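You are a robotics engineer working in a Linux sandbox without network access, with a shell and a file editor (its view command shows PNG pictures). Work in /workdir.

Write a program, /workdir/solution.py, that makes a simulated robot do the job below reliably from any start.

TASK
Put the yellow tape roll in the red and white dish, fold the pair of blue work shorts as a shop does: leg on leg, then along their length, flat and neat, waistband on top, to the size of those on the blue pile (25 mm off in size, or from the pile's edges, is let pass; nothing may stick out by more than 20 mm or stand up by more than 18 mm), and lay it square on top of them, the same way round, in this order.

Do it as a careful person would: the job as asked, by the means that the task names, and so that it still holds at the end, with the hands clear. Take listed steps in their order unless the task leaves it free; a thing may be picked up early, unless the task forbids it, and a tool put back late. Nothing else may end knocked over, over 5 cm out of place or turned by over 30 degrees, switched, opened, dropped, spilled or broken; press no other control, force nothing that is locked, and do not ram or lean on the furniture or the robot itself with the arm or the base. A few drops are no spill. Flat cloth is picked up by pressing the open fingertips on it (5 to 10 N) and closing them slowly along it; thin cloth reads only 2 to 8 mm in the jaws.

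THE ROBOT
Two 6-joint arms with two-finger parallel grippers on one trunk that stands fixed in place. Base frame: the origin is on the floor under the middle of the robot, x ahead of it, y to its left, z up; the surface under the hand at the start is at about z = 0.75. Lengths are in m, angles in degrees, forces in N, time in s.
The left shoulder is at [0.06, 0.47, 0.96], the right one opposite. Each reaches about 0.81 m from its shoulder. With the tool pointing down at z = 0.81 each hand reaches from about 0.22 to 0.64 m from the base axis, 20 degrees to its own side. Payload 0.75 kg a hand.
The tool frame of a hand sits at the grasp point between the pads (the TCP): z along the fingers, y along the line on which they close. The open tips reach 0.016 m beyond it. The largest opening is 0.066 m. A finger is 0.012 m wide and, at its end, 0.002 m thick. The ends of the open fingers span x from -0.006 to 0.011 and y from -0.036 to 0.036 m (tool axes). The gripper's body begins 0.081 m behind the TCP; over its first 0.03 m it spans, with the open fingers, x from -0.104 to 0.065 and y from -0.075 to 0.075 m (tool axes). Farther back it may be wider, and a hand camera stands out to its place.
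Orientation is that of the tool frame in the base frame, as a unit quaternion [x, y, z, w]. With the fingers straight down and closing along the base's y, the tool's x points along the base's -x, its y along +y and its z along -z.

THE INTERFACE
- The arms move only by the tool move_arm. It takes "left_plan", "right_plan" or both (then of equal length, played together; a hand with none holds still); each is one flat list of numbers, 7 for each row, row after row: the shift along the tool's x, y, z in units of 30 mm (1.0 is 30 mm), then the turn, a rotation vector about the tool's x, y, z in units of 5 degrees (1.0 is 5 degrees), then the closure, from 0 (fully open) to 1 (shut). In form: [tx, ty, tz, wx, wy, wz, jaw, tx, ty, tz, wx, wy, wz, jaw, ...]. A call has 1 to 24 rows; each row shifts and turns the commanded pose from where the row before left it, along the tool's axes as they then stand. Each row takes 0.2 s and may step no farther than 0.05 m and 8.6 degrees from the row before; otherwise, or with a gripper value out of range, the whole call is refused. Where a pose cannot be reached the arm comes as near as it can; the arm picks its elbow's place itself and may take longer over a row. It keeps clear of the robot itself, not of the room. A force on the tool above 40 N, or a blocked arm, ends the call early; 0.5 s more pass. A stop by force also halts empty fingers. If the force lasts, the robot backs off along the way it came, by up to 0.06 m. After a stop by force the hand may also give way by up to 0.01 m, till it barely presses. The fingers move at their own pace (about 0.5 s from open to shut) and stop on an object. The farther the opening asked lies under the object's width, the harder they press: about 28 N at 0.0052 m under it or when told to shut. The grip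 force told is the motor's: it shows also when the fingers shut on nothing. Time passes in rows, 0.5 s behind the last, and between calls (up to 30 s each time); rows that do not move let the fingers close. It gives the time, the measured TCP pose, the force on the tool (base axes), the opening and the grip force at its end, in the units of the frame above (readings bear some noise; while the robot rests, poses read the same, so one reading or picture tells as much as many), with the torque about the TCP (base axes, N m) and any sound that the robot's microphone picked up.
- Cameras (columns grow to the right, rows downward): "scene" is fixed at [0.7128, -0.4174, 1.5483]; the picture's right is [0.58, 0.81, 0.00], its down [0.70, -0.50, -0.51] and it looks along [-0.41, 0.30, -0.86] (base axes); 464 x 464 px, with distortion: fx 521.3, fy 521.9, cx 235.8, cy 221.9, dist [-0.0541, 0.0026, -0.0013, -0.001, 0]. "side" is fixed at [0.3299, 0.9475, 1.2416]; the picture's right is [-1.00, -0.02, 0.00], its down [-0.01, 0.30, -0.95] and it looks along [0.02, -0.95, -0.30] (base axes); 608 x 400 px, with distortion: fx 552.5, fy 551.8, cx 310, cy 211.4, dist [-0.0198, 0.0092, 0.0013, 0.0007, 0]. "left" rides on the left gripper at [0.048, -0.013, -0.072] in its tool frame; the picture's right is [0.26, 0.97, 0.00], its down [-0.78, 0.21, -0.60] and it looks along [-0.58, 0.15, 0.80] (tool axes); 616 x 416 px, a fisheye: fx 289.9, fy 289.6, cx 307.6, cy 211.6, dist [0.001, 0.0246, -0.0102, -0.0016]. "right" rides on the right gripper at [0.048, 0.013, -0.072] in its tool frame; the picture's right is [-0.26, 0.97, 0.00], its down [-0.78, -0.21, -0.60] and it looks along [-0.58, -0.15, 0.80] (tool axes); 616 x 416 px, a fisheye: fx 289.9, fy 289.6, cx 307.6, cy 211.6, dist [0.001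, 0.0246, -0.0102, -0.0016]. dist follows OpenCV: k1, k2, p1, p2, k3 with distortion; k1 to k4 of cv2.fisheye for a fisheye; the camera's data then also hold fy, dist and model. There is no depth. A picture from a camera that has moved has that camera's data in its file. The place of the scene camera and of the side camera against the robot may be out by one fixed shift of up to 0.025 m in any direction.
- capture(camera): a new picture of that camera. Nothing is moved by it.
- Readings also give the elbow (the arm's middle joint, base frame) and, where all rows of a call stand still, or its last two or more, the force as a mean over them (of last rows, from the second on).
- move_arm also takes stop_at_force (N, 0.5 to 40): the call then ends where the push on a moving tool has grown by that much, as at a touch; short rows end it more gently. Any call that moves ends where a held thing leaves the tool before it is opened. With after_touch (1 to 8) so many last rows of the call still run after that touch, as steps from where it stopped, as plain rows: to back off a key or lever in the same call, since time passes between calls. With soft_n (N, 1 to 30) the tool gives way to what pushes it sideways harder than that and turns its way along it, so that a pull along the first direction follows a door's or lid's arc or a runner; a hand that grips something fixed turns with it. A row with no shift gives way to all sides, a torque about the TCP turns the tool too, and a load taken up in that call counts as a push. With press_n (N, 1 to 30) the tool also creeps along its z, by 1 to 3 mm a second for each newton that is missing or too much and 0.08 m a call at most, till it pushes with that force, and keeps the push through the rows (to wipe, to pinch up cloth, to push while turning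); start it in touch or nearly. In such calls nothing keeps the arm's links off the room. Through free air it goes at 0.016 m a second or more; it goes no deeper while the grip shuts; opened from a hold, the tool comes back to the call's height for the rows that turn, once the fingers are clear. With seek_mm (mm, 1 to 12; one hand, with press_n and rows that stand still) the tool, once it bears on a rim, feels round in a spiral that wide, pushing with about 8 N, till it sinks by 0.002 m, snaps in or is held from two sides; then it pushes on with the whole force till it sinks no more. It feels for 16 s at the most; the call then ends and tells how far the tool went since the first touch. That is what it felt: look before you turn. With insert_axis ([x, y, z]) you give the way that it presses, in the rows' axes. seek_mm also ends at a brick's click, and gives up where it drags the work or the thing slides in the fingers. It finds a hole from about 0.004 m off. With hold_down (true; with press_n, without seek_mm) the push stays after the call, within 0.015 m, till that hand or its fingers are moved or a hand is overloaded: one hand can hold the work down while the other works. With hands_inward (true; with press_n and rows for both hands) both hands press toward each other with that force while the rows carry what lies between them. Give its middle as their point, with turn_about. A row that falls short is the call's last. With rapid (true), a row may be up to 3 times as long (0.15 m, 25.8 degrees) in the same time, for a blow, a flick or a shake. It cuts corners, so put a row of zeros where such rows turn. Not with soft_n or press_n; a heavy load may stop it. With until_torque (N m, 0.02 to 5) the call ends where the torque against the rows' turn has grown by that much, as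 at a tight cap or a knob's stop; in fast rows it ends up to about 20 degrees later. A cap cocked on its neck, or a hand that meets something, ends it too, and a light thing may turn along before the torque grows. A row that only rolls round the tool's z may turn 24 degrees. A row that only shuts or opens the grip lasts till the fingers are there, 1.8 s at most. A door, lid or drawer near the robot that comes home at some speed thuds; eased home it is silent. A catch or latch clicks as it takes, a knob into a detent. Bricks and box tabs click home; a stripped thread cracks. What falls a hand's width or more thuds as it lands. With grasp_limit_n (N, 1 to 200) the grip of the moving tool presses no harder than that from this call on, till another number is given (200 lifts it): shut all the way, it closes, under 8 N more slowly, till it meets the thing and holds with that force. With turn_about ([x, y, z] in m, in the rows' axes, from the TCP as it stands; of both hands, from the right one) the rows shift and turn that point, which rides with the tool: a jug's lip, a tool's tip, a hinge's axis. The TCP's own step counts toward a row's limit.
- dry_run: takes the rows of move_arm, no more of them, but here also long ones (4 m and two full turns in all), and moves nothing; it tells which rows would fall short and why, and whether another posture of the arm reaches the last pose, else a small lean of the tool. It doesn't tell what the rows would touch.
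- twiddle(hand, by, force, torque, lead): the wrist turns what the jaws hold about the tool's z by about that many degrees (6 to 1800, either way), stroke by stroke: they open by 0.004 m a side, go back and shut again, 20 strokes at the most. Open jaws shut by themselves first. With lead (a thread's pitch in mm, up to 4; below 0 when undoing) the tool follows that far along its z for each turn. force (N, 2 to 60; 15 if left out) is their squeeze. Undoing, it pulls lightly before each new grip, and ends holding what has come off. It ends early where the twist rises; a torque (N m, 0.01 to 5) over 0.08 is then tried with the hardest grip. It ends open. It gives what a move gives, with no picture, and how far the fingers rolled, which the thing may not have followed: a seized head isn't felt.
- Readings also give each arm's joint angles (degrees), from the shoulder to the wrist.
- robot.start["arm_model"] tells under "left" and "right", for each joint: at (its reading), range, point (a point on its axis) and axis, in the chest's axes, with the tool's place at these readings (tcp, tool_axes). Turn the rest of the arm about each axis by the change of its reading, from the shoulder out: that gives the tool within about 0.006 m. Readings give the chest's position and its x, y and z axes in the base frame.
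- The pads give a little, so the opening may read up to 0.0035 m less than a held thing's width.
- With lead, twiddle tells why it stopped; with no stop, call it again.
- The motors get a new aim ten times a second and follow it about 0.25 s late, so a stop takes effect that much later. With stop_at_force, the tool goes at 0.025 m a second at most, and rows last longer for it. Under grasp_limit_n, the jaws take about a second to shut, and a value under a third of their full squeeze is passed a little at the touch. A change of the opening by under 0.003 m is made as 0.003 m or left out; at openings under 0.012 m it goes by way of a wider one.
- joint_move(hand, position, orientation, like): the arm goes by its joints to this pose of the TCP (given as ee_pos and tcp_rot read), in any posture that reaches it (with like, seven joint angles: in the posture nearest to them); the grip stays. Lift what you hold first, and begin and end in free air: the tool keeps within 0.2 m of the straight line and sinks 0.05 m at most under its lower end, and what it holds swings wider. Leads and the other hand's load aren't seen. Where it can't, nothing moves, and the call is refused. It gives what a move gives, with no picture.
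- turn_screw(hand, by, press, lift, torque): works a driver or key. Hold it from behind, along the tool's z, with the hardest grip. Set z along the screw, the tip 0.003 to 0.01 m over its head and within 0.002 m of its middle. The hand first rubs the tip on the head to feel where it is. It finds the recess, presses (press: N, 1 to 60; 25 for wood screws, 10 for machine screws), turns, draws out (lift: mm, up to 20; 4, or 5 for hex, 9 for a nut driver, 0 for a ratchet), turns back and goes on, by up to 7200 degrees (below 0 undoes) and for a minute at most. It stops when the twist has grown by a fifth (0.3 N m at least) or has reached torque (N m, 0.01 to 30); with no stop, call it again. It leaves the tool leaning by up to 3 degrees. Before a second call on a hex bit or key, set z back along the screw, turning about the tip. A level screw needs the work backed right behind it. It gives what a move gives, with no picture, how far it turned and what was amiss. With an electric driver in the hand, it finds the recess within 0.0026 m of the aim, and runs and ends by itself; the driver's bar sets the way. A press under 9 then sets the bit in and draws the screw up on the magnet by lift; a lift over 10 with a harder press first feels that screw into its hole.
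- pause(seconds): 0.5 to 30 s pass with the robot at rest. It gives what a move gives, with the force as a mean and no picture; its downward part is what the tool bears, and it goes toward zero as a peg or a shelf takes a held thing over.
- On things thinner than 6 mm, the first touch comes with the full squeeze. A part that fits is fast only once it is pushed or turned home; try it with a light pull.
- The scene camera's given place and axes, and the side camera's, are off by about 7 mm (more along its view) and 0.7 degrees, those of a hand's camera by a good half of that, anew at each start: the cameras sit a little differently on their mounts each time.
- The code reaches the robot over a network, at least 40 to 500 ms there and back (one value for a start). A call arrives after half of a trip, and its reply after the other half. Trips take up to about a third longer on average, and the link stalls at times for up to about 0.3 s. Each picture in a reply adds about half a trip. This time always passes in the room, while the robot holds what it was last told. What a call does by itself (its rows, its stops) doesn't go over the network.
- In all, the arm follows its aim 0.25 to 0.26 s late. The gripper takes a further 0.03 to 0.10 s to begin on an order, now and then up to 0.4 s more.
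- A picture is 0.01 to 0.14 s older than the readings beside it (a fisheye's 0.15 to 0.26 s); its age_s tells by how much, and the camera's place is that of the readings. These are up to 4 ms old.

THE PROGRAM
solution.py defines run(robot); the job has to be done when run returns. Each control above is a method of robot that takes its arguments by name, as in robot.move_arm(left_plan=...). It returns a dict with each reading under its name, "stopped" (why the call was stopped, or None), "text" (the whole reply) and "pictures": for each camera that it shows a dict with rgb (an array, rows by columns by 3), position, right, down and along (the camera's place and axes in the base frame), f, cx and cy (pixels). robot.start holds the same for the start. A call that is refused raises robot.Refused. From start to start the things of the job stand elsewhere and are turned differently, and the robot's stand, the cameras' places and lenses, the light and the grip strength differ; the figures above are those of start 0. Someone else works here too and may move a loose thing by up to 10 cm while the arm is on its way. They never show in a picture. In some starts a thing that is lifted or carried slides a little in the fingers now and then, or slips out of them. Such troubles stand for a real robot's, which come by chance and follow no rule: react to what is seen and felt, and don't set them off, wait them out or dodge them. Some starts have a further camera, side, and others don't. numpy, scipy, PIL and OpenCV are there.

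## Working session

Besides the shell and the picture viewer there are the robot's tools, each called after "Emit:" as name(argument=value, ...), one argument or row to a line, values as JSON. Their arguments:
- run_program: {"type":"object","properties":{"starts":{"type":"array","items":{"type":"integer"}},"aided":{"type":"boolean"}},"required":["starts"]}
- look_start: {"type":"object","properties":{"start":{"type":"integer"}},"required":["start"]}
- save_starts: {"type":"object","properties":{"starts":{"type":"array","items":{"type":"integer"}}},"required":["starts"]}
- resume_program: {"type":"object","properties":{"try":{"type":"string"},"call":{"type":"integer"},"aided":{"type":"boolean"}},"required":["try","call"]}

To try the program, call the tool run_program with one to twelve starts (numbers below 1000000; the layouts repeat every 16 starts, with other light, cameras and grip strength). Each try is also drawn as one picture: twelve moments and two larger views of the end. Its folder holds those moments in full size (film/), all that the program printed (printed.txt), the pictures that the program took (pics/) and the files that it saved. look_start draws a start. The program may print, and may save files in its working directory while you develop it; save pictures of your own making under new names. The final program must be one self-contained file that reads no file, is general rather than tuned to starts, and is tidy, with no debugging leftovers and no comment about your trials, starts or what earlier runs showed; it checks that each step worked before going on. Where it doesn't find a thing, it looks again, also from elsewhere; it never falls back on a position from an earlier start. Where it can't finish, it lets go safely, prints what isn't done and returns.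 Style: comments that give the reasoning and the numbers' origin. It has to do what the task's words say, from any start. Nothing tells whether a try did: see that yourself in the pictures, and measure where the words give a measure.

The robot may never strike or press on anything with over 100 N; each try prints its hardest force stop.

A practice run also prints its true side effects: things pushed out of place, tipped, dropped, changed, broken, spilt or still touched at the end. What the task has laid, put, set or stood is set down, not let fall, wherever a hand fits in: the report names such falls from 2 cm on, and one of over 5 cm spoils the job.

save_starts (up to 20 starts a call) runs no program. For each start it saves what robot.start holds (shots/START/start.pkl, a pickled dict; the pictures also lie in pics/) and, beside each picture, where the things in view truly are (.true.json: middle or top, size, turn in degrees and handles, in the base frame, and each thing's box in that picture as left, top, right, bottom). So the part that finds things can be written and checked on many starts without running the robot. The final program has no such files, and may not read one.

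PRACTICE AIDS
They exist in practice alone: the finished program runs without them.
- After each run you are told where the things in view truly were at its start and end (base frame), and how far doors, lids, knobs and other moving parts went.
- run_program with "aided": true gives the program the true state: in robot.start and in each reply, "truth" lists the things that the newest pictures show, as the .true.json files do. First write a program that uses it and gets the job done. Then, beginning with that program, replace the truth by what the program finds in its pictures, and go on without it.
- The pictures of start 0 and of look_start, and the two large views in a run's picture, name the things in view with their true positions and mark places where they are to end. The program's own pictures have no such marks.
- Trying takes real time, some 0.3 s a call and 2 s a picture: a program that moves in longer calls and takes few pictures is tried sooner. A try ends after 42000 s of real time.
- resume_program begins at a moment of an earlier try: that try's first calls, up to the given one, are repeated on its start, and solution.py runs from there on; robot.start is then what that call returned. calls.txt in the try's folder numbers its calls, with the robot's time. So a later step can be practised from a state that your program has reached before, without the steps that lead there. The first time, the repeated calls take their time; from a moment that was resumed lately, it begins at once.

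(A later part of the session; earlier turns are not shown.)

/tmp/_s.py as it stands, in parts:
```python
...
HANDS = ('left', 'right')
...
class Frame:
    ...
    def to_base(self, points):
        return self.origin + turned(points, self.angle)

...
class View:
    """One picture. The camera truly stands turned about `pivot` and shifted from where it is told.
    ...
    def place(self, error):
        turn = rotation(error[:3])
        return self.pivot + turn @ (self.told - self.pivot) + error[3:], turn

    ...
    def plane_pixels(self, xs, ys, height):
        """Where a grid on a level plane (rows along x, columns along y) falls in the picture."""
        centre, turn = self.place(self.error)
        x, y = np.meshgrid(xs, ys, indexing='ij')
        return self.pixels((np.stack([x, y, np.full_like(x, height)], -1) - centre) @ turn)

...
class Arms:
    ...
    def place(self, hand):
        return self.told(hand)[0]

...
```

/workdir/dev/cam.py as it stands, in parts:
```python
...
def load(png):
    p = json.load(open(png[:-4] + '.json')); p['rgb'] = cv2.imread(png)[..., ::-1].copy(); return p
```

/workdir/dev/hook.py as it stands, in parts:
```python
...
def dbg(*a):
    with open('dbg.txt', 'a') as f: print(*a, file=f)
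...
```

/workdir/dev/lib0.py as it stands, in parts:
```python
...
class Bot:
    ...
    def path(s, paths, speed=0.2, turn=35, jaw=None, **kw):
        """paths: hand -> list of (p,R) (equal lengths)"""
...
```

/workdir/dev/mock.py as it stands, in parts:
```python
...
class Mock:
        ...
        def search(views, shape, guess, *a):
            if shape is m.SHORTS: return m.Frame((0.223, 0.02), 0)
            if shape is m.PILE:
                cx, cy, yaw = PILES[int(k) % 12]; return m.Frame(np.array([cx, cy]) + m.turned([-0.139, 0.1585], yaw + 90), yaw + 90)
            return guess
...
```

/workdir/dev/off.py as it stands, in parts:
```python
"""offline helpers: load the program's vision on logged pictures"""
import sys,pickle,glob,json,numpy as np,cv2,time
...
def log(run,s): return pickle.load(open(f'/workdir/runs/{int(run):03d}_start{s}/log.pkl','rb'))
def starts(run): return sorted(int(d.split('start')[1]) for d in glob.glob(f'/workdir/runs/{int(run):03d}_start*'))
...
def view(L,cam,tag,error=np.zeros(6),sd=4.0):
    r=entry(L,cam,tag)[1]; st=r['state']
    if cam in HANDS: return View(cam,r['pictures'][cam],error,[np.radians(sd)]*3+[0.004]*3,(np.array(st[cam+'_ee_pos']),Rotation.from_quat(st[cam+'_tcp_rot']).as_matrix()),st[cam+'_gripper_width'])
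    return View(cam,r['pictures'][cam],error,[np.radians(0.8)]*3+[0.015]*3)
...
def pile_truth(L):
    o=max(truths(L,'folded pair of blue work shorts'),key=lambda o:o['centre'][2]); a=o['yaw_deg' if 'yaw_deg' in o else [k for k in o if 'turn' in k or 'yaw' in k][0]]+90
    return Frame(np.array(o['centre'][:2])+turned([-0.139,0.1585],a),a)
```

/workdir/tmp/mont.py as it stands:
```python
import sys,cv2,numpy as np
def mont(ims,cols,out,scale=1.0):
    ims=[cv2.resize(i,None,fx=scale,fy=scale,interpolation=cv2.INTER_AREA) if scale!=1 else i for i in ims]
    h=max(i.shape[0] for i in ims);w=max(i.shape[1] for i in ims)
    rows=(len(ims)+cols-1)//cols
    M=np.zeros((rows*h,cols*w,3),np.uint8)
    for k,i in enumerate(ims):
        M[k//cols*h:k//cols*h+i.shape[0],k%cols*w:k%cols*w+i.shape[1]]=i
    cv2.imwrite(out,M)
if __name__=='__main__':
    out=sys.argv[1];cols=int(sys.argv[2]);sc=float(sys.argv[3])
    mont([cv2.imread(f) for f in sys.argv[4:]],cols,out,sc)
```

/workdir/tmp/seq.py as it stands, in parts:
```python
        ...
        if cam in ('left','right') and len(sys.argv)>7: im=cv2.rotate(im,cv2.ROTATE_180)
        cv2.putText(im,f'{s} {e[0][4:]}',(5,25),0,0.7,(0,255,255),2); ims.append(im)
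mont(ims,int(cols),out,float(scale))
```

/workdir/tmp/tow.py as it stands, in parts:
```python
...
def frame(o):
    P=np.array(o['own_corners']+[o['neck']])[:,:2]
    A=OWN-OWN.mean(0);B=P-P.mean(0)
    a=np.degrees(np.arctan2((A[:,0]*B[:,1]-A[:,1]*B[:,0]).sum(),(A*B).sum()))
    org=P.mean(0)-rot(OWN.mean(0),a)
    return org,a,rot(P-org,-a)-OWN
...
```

View /workdir/tmp/a.png

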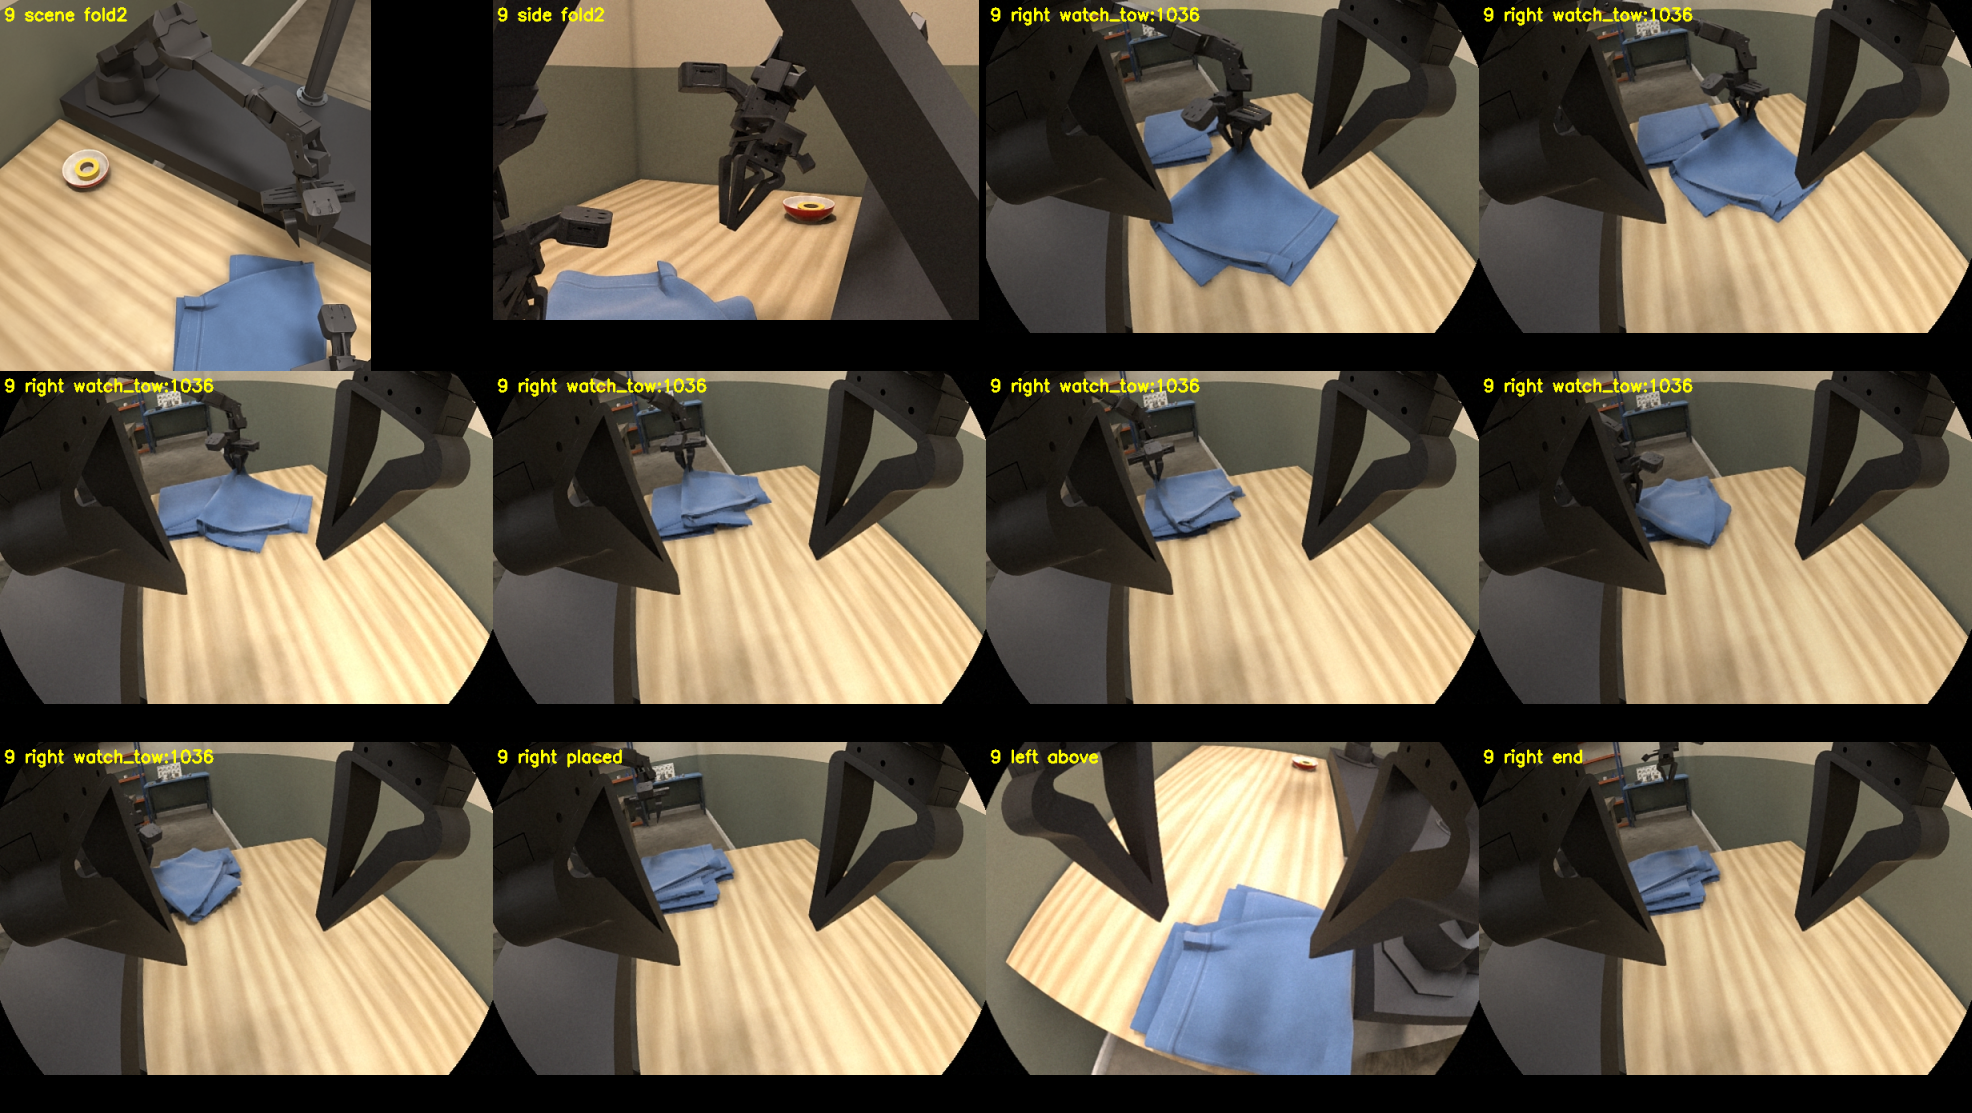

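View /workdir/tmp/b.png

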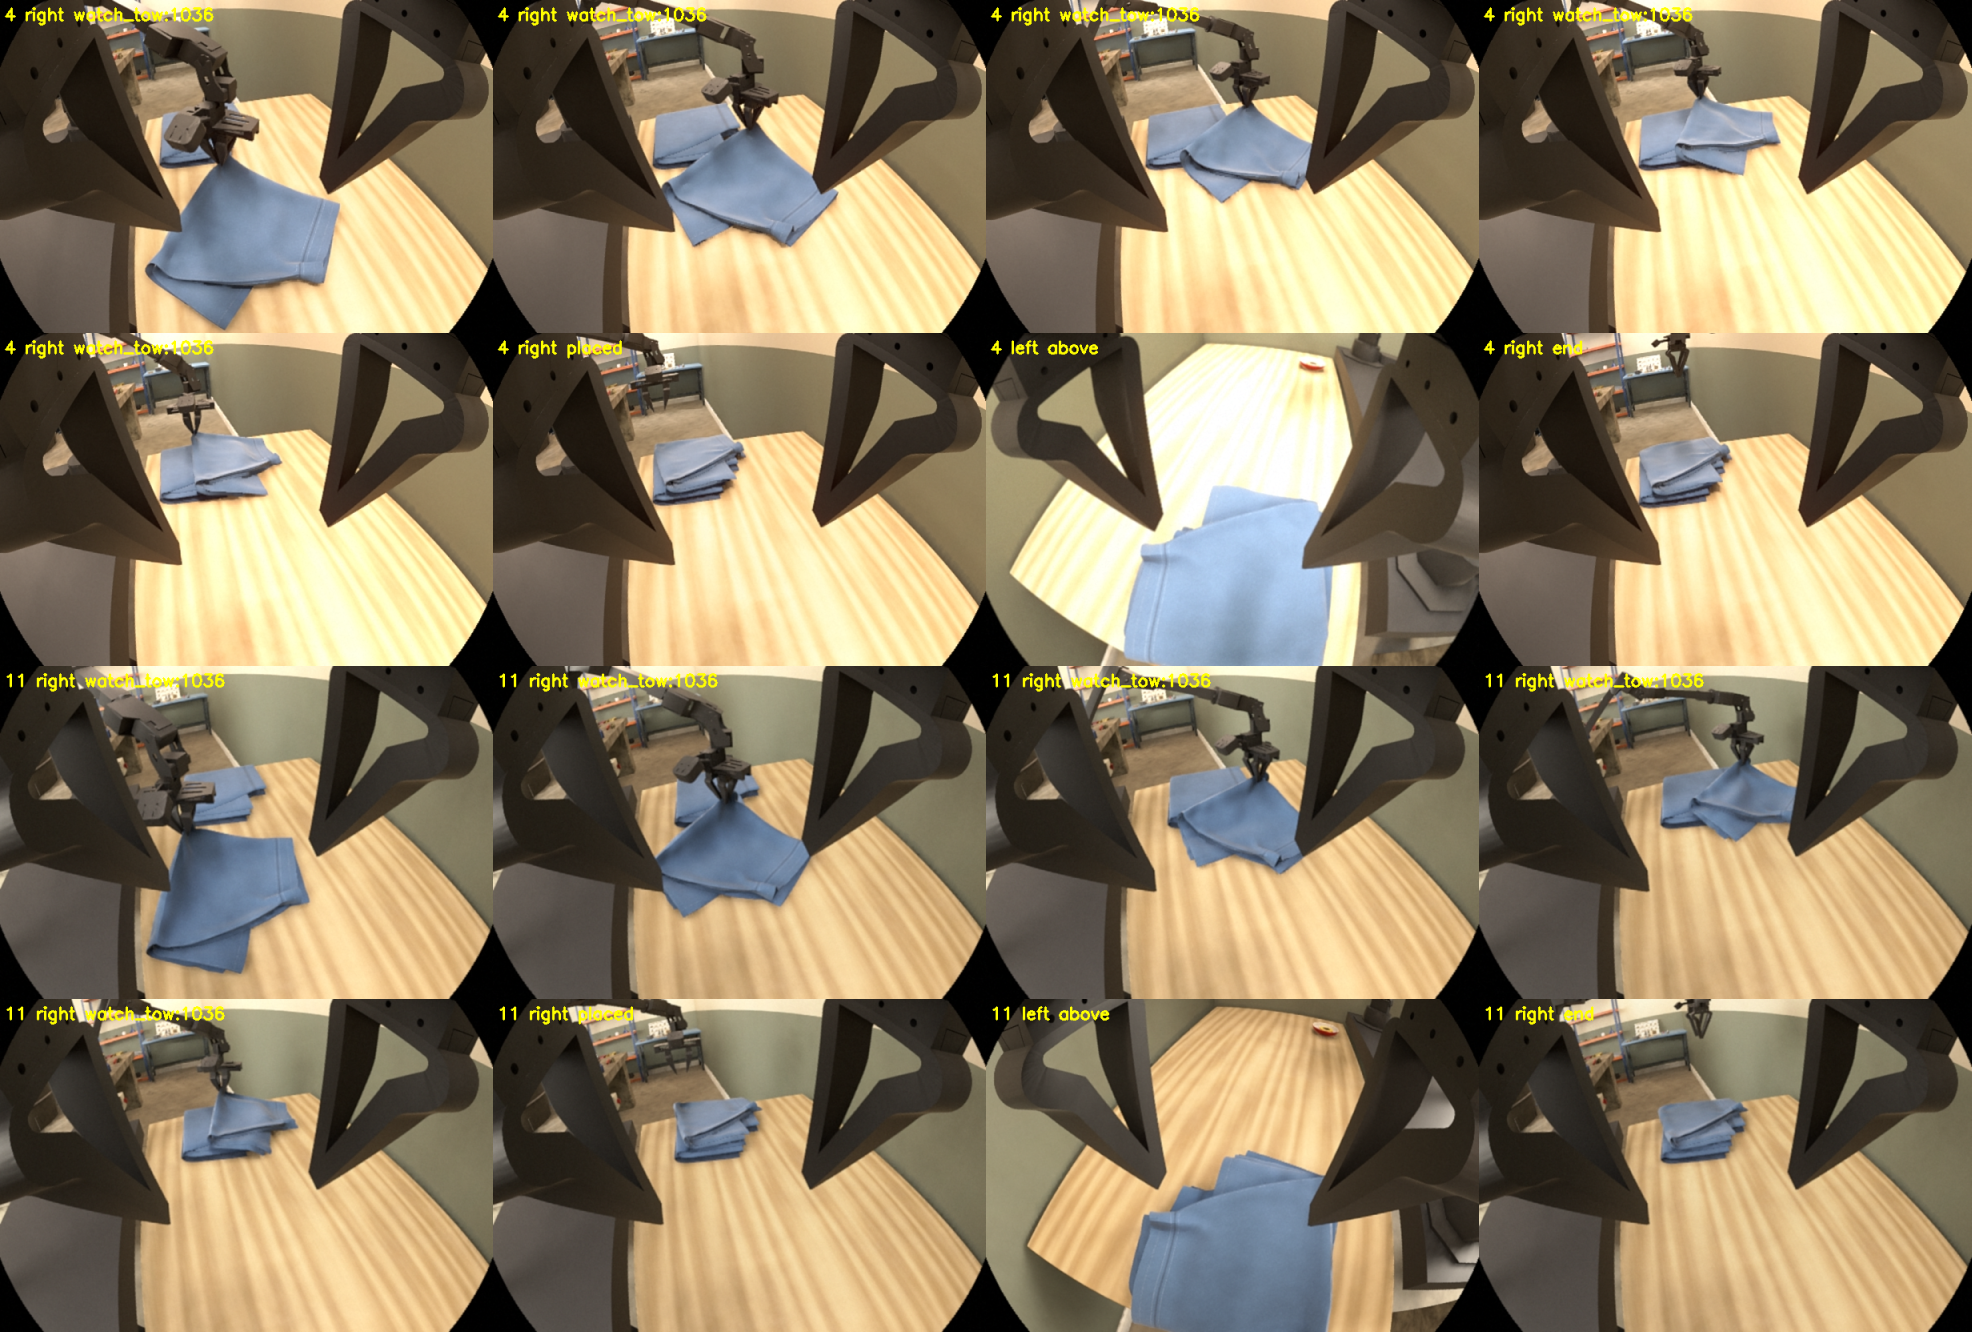

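```bash
cd /workdir; cat > tmp/rect.py <<'E'
# usage: rect.py out cols run starts regex z cx cy half [last]  top views with truth marks
import sys,re; sys.path.insert(0,'dev'); sys.path.insert(0,'tmp')
from off import *
from mont import mont
out,cols,run,ss,rx,z,cx,cy,half=sys.argv[1:10]; z,cx,cy,half=map(float,(z,cx,cy,half))
N=int(__import__('os').environ.get('N',600)); ims=[]
for s in (starts(run) if ss=='all' else ss.split(',')):
    L=log(run,s); es=[e for e in L if e[0].startswith('cap') and re.search(rx,e[0])]
    if len(sys.argv)>10: es=[es[i] for i in map(int,sys.argv[10].split(',')) if es]
    for e in es:
        r=e[1]; cam=e[0].split()[1]; st=r['state']
        if cam in HANDS:
            pose=(np.array(st[cam+'_ee_pos']),Rotation.from_quat(st[cam+'_tcp_rot']).as_matrix())
            v=View(cam,r['pictures'][cam],np.r_[r['twist'][0],0,0,0],np.ones(6),pose,st[cam+'_gripper_width'])
            m=re.search(r"mounts (.*)",open(f'runs/{int(run):03d}_start{s}/dbg.txt').read())
            if m and eval(m.group(1))[cam]: v.told+=pose[1]@np.median(eval(m.group(1))[cam],0)/1000
        else: v=View(cam,r['pictures'][cam],r['twist'][0] if cam=='scene' else np.zeros(6),np.ones(6))
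        xs=np.linspace(cx+half,cx-half,N); ys=np.linspace(cy+half,cy-half,N)
        px=v.plane_pixels(xs,ys,z).astype(np.float32)
        im=cv2.remap(cv2.cvtColor(np.asarray(r['pictures'][cam]['rgb']),cv2.COLOR_RGB2BGR),px[...,0],px[...,1],cv2.INTER_CUBIC)
        P=lambda p:(int((cy+half-p[1])/(2*half)*N),int((cx+half-p[0])/(2*half)*N))
        def mark(p,c):
            ce=v.place(v.error)[0]; q=ce+(np.array(p)-ce)*(z-ce[2])/(p[2]-ce[2]); cv2.circle(im,P(q),3,c,-1)
        o=[o for o in r.get('truth',[]) if o['name'].startswith('pair')]
        if o:
            for p,c in zip(o[0]['own_corners']+[o[0]['neck']],((0,0,255),(0,255,0),(0,255,0),(0,0,255),(255,255,255))): mark(p,c)
        try:
            pl=pile_truth(L); cv2.polylines(im,[np.array([P(p) for p in pl.to_base([(0,0),(0,-0.317),(0.278,-0.317),(0.278,0)])])],True,(0,255,255),1)
        except Exception: pass
        for g in np.arange(0,1,0.05):
            for h in np.arange(-0.6,0.9,0.05): cv2.circle(im,P((g,h)),1,(0,0,0),-1)
        cv2.putText(im,f'{s} {e[0][4:]}',(5,20),0,0.6,(0,255,255),2); ims.append(im)
mont(ims,int(cols),out,1.0)
E
python tmp/rect.py tmp/a.png 3 16 4,9,11 "left above|left end" 0.798 0.40 0.54 0.25; python tmp/rect.py tmp/b.png 3 16 4,9,11 "watch_tow" 0.76 0.43 0.14 0.25 0;  python tmp/rect.py tmp/c.png 3 16 4,9,11 "scene find_strip|left find_strip" 0.76 0.36 0.03 0.33; python - <<'E'
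import cv2,numpy as np
a=cv2.imread('/workdir/tmp/a.png'); b=cv2.imread('/workdir/tmp/b.png'); cv2.imwrite('/workdir/tmp/a.png',np.vstack([a,b]))
E
```

```text
(no output)
```

View /workdir/tmp/a.png

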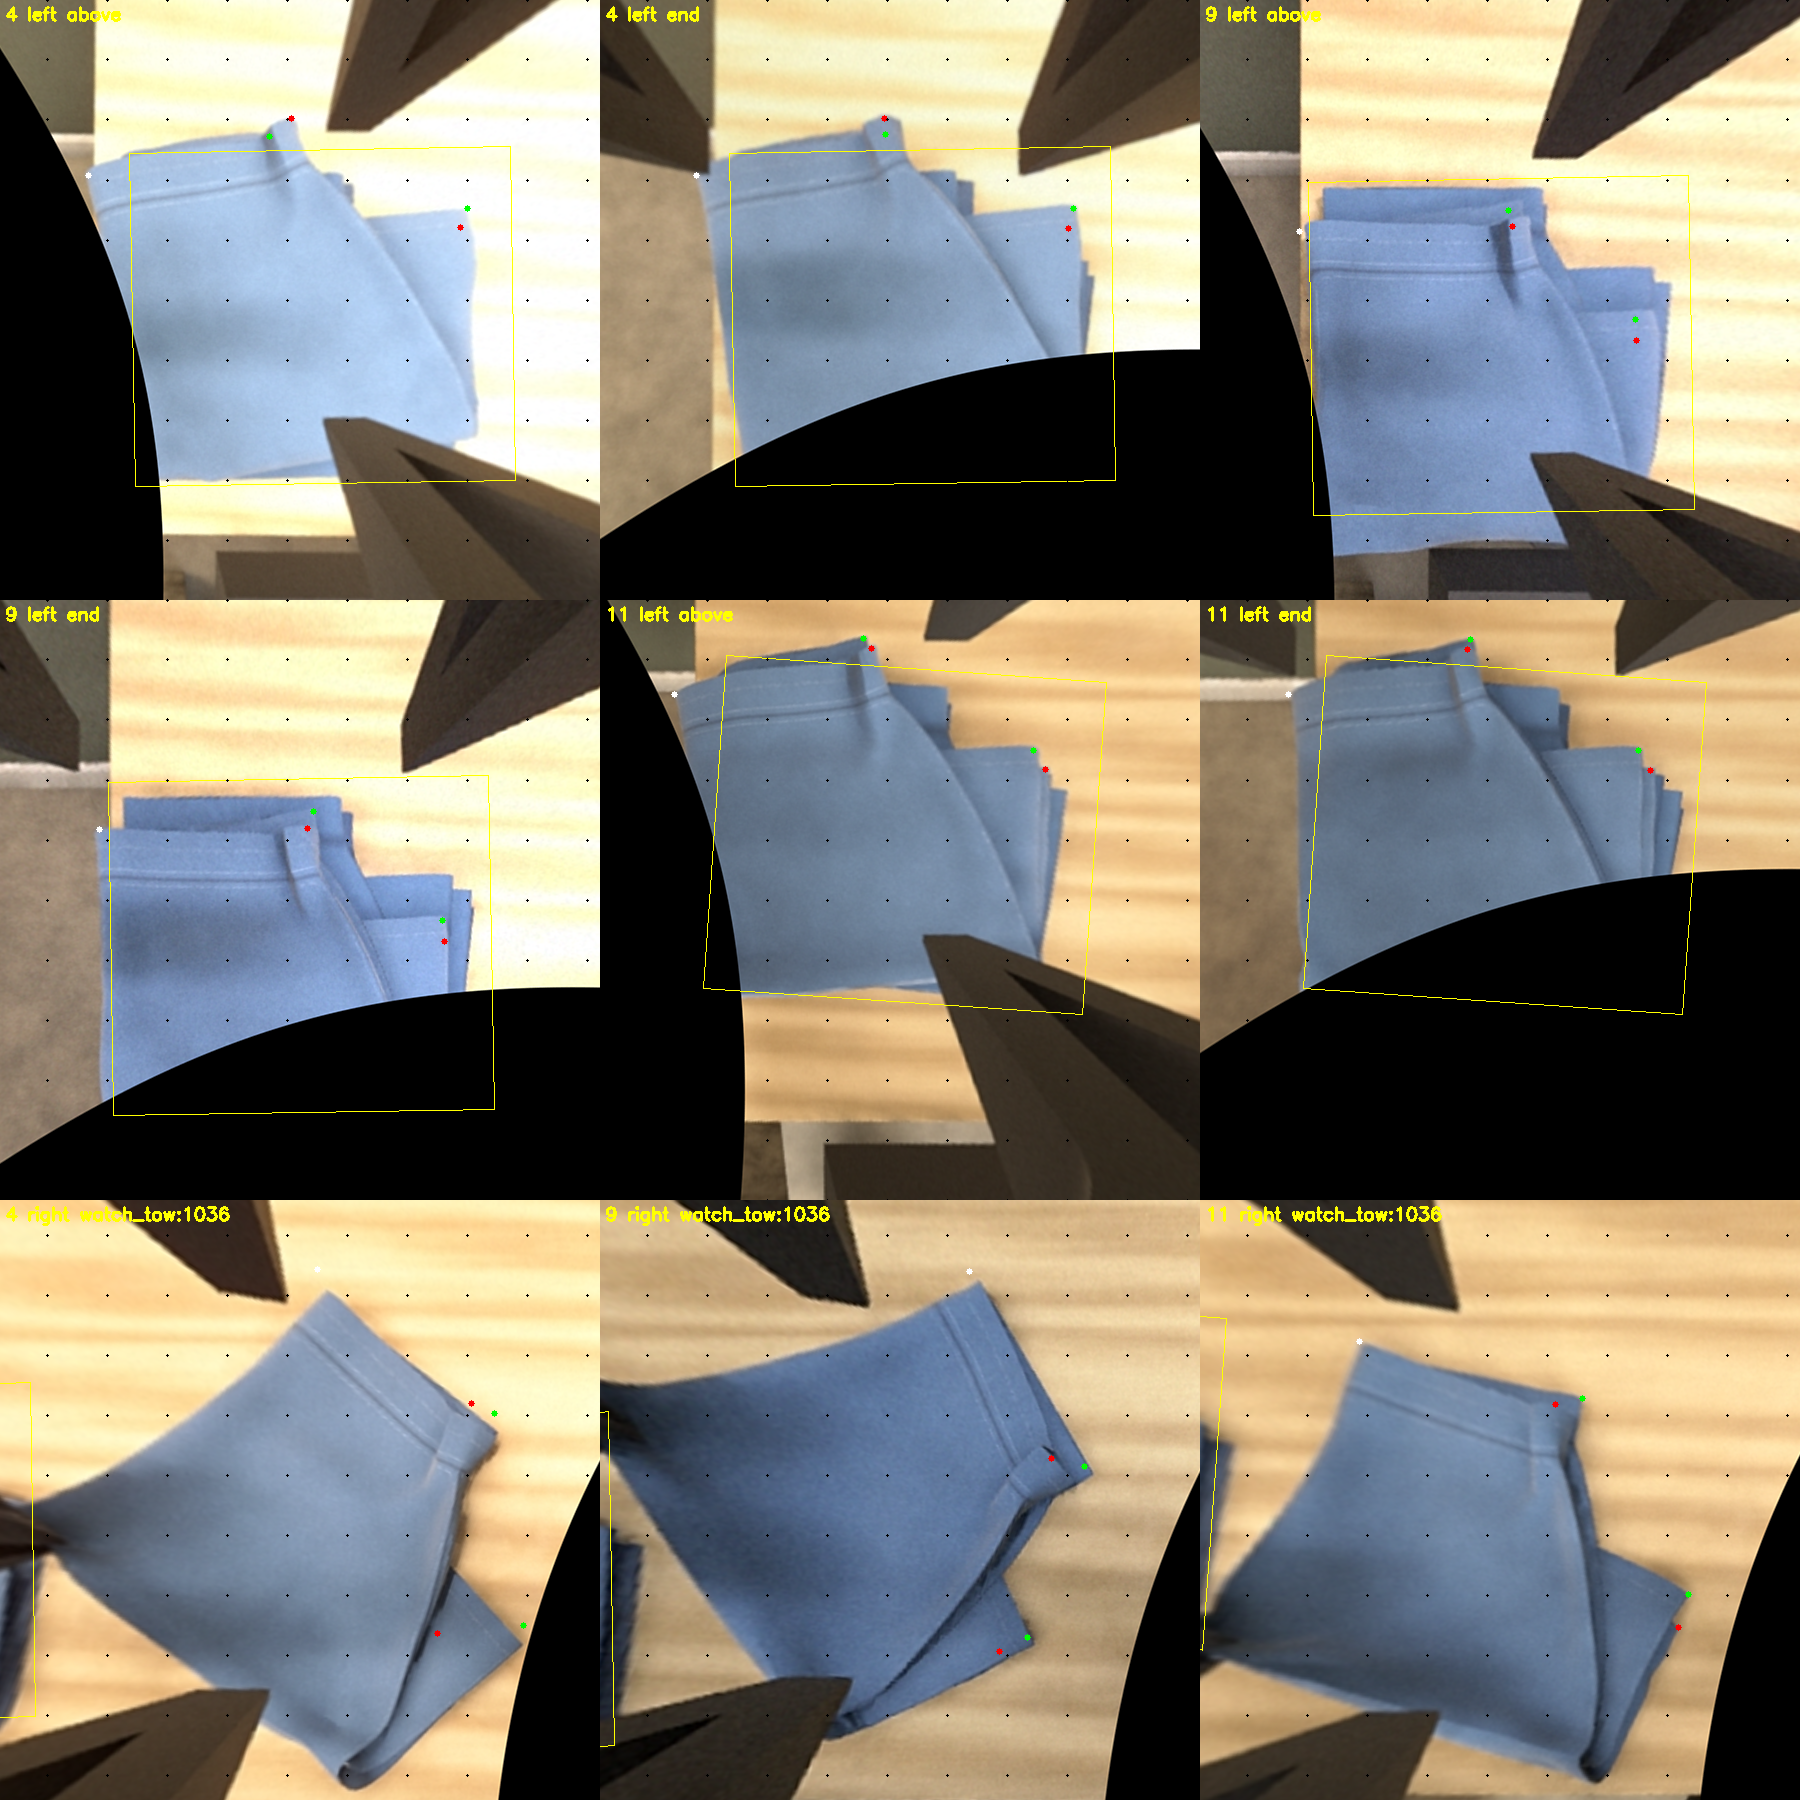

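View /workdir/tmp/c.png

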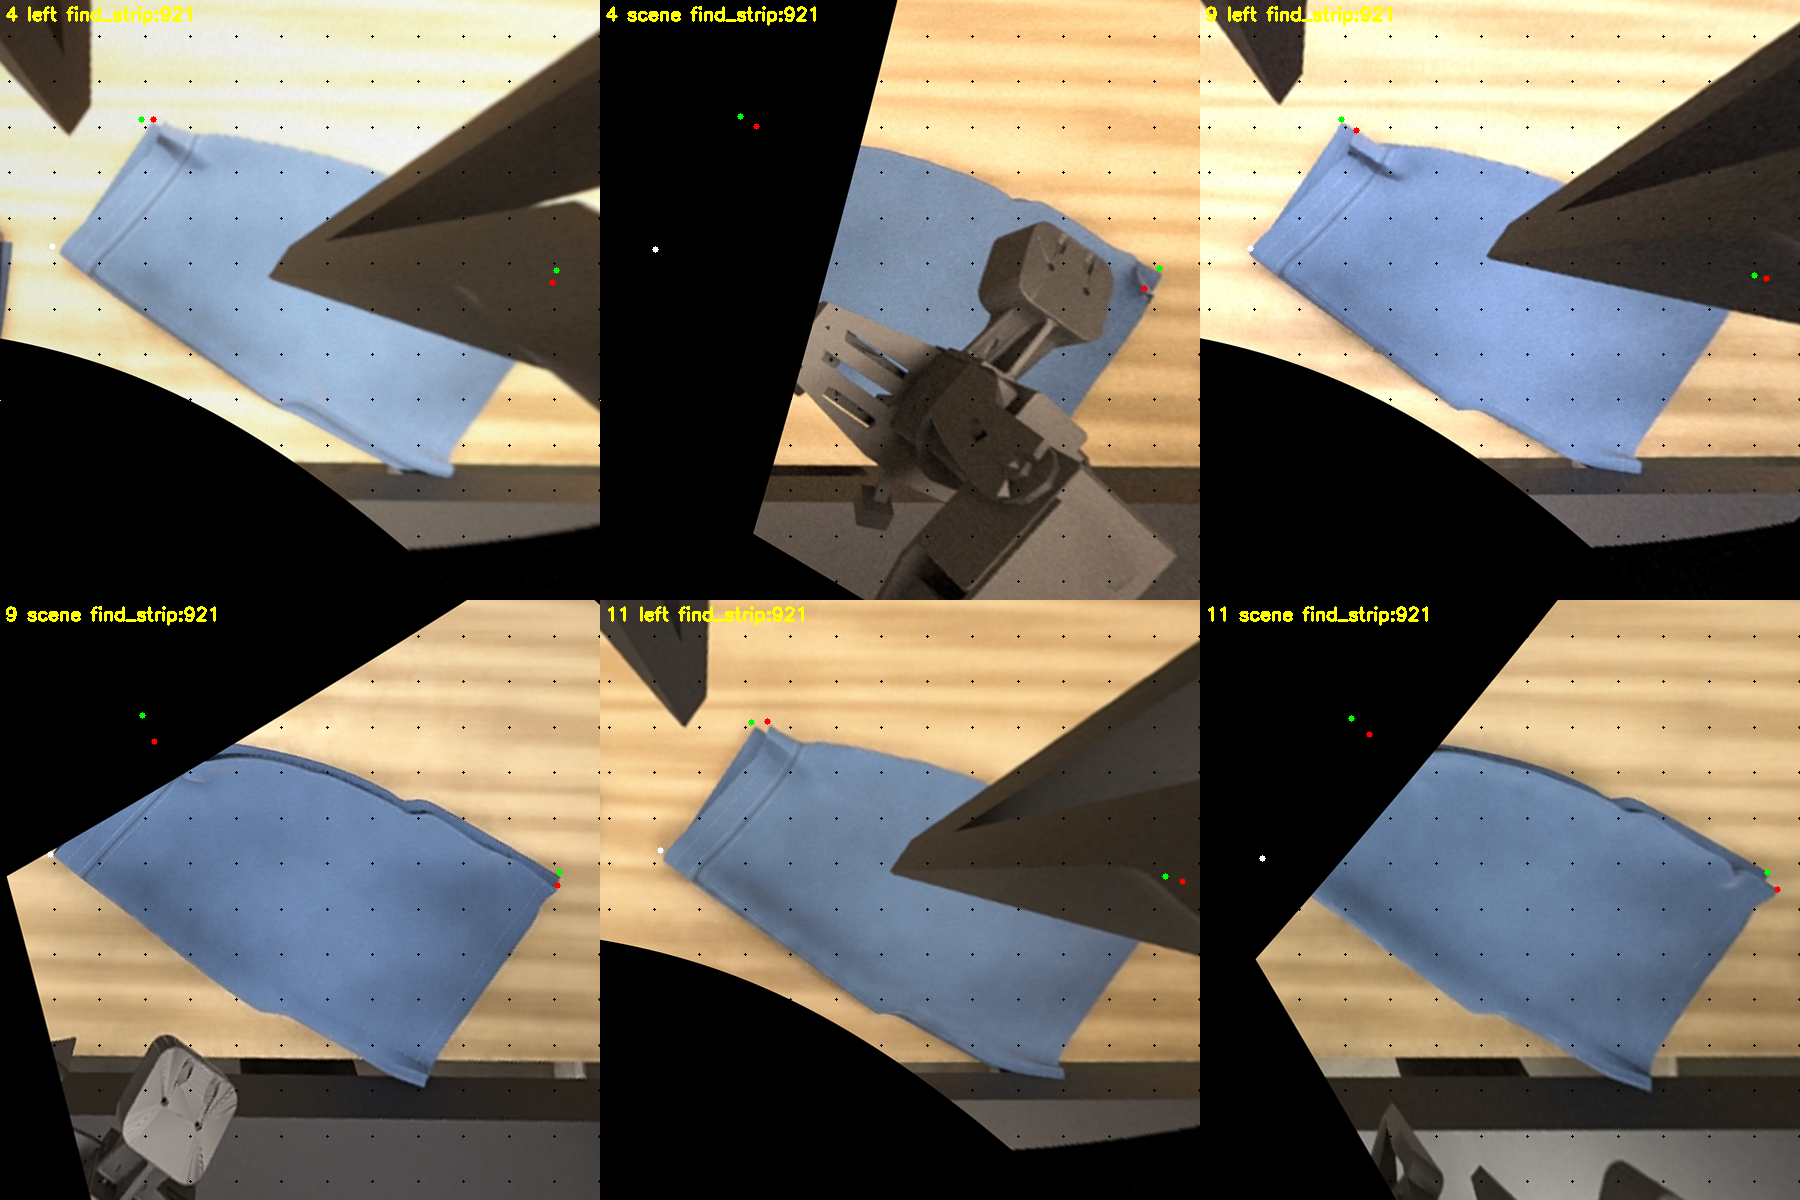

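```bash
cd /workdir; N=800 python tmp/rect.py tmp/a.png 2 16 9,4 "left find_pile" 0.780 0.37 0.53 0.2 0; python - <<'E'
import cv2,pickle
im=cv2.imread('/workdir/runs/016_start9/film.png'); print(im.shape)
import os; print(sorted(os.listdir('/workdir/runs/016_start9/film')))
L=pickle.load(open('/workdir/runs/016_start9/log.pkl','rb'))
print([o for o in L[-2][1]['truth']])
E
```

```text
(1000, 1280, 3)
['00_0s.png', '01_16s.png', '02_25s.png', '03_43s.png', '04_65s.png', '05_72s.png', '06_84s.png', '07_94s.png', '08_108s.png', '09_124s.png', '10_140s.png', '11_162s.png']
[{'name': 'yellow tape roll', 'centre': [0.295, -0.411, 0.767], 'size': [0.062, 0.062, 0.019], 'yaw': -73.0, 'tilt': 0, 'foot_top_z': [0.758, 0.777]}, {'name': 'pocket dish', 'top': [0.3, -0.409, 0.758], 'size': [0.064, 0.064], 'yaw': -96.0}, {'name': 'pair of blue work shorts', 'centre': [0.307, 0.577, 0.788], 'corners': [[0.385, 0.417, 0.785], [0.456, 0.711, 0.791], [0.189, 0.703, 0.782], [0.183, 0.443, 0.781]], 'top_z': 0.819, 'own_corners': [[0.367, 0.415, 0.784], [0.385, 0.417, 0.785], [0.478, 0.528, 0.787], [0.455, 0.534, 0.811]], 'lies_open': 0.31, 'neck': [0.458, 0.707, 0.799]}, {'name': 'folded pair of blue work shorts', 'centre': [0.362, 0.539, 0.774], 'size': [0.317, 0.278, 0.016], 'yaw': -89.0, 'tilt': 0, 'foot_top_z': [0.766, 0.782]}, {'name': 'folded pair of blue work shorts', 'centre': [0.356, 0.532, 0.758], 'size': [0.317, 0.278, 0.016], 'yaw': -92.0, 'tilt': 0, 'foot_top_z': [0.75, 0.766]}]
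```

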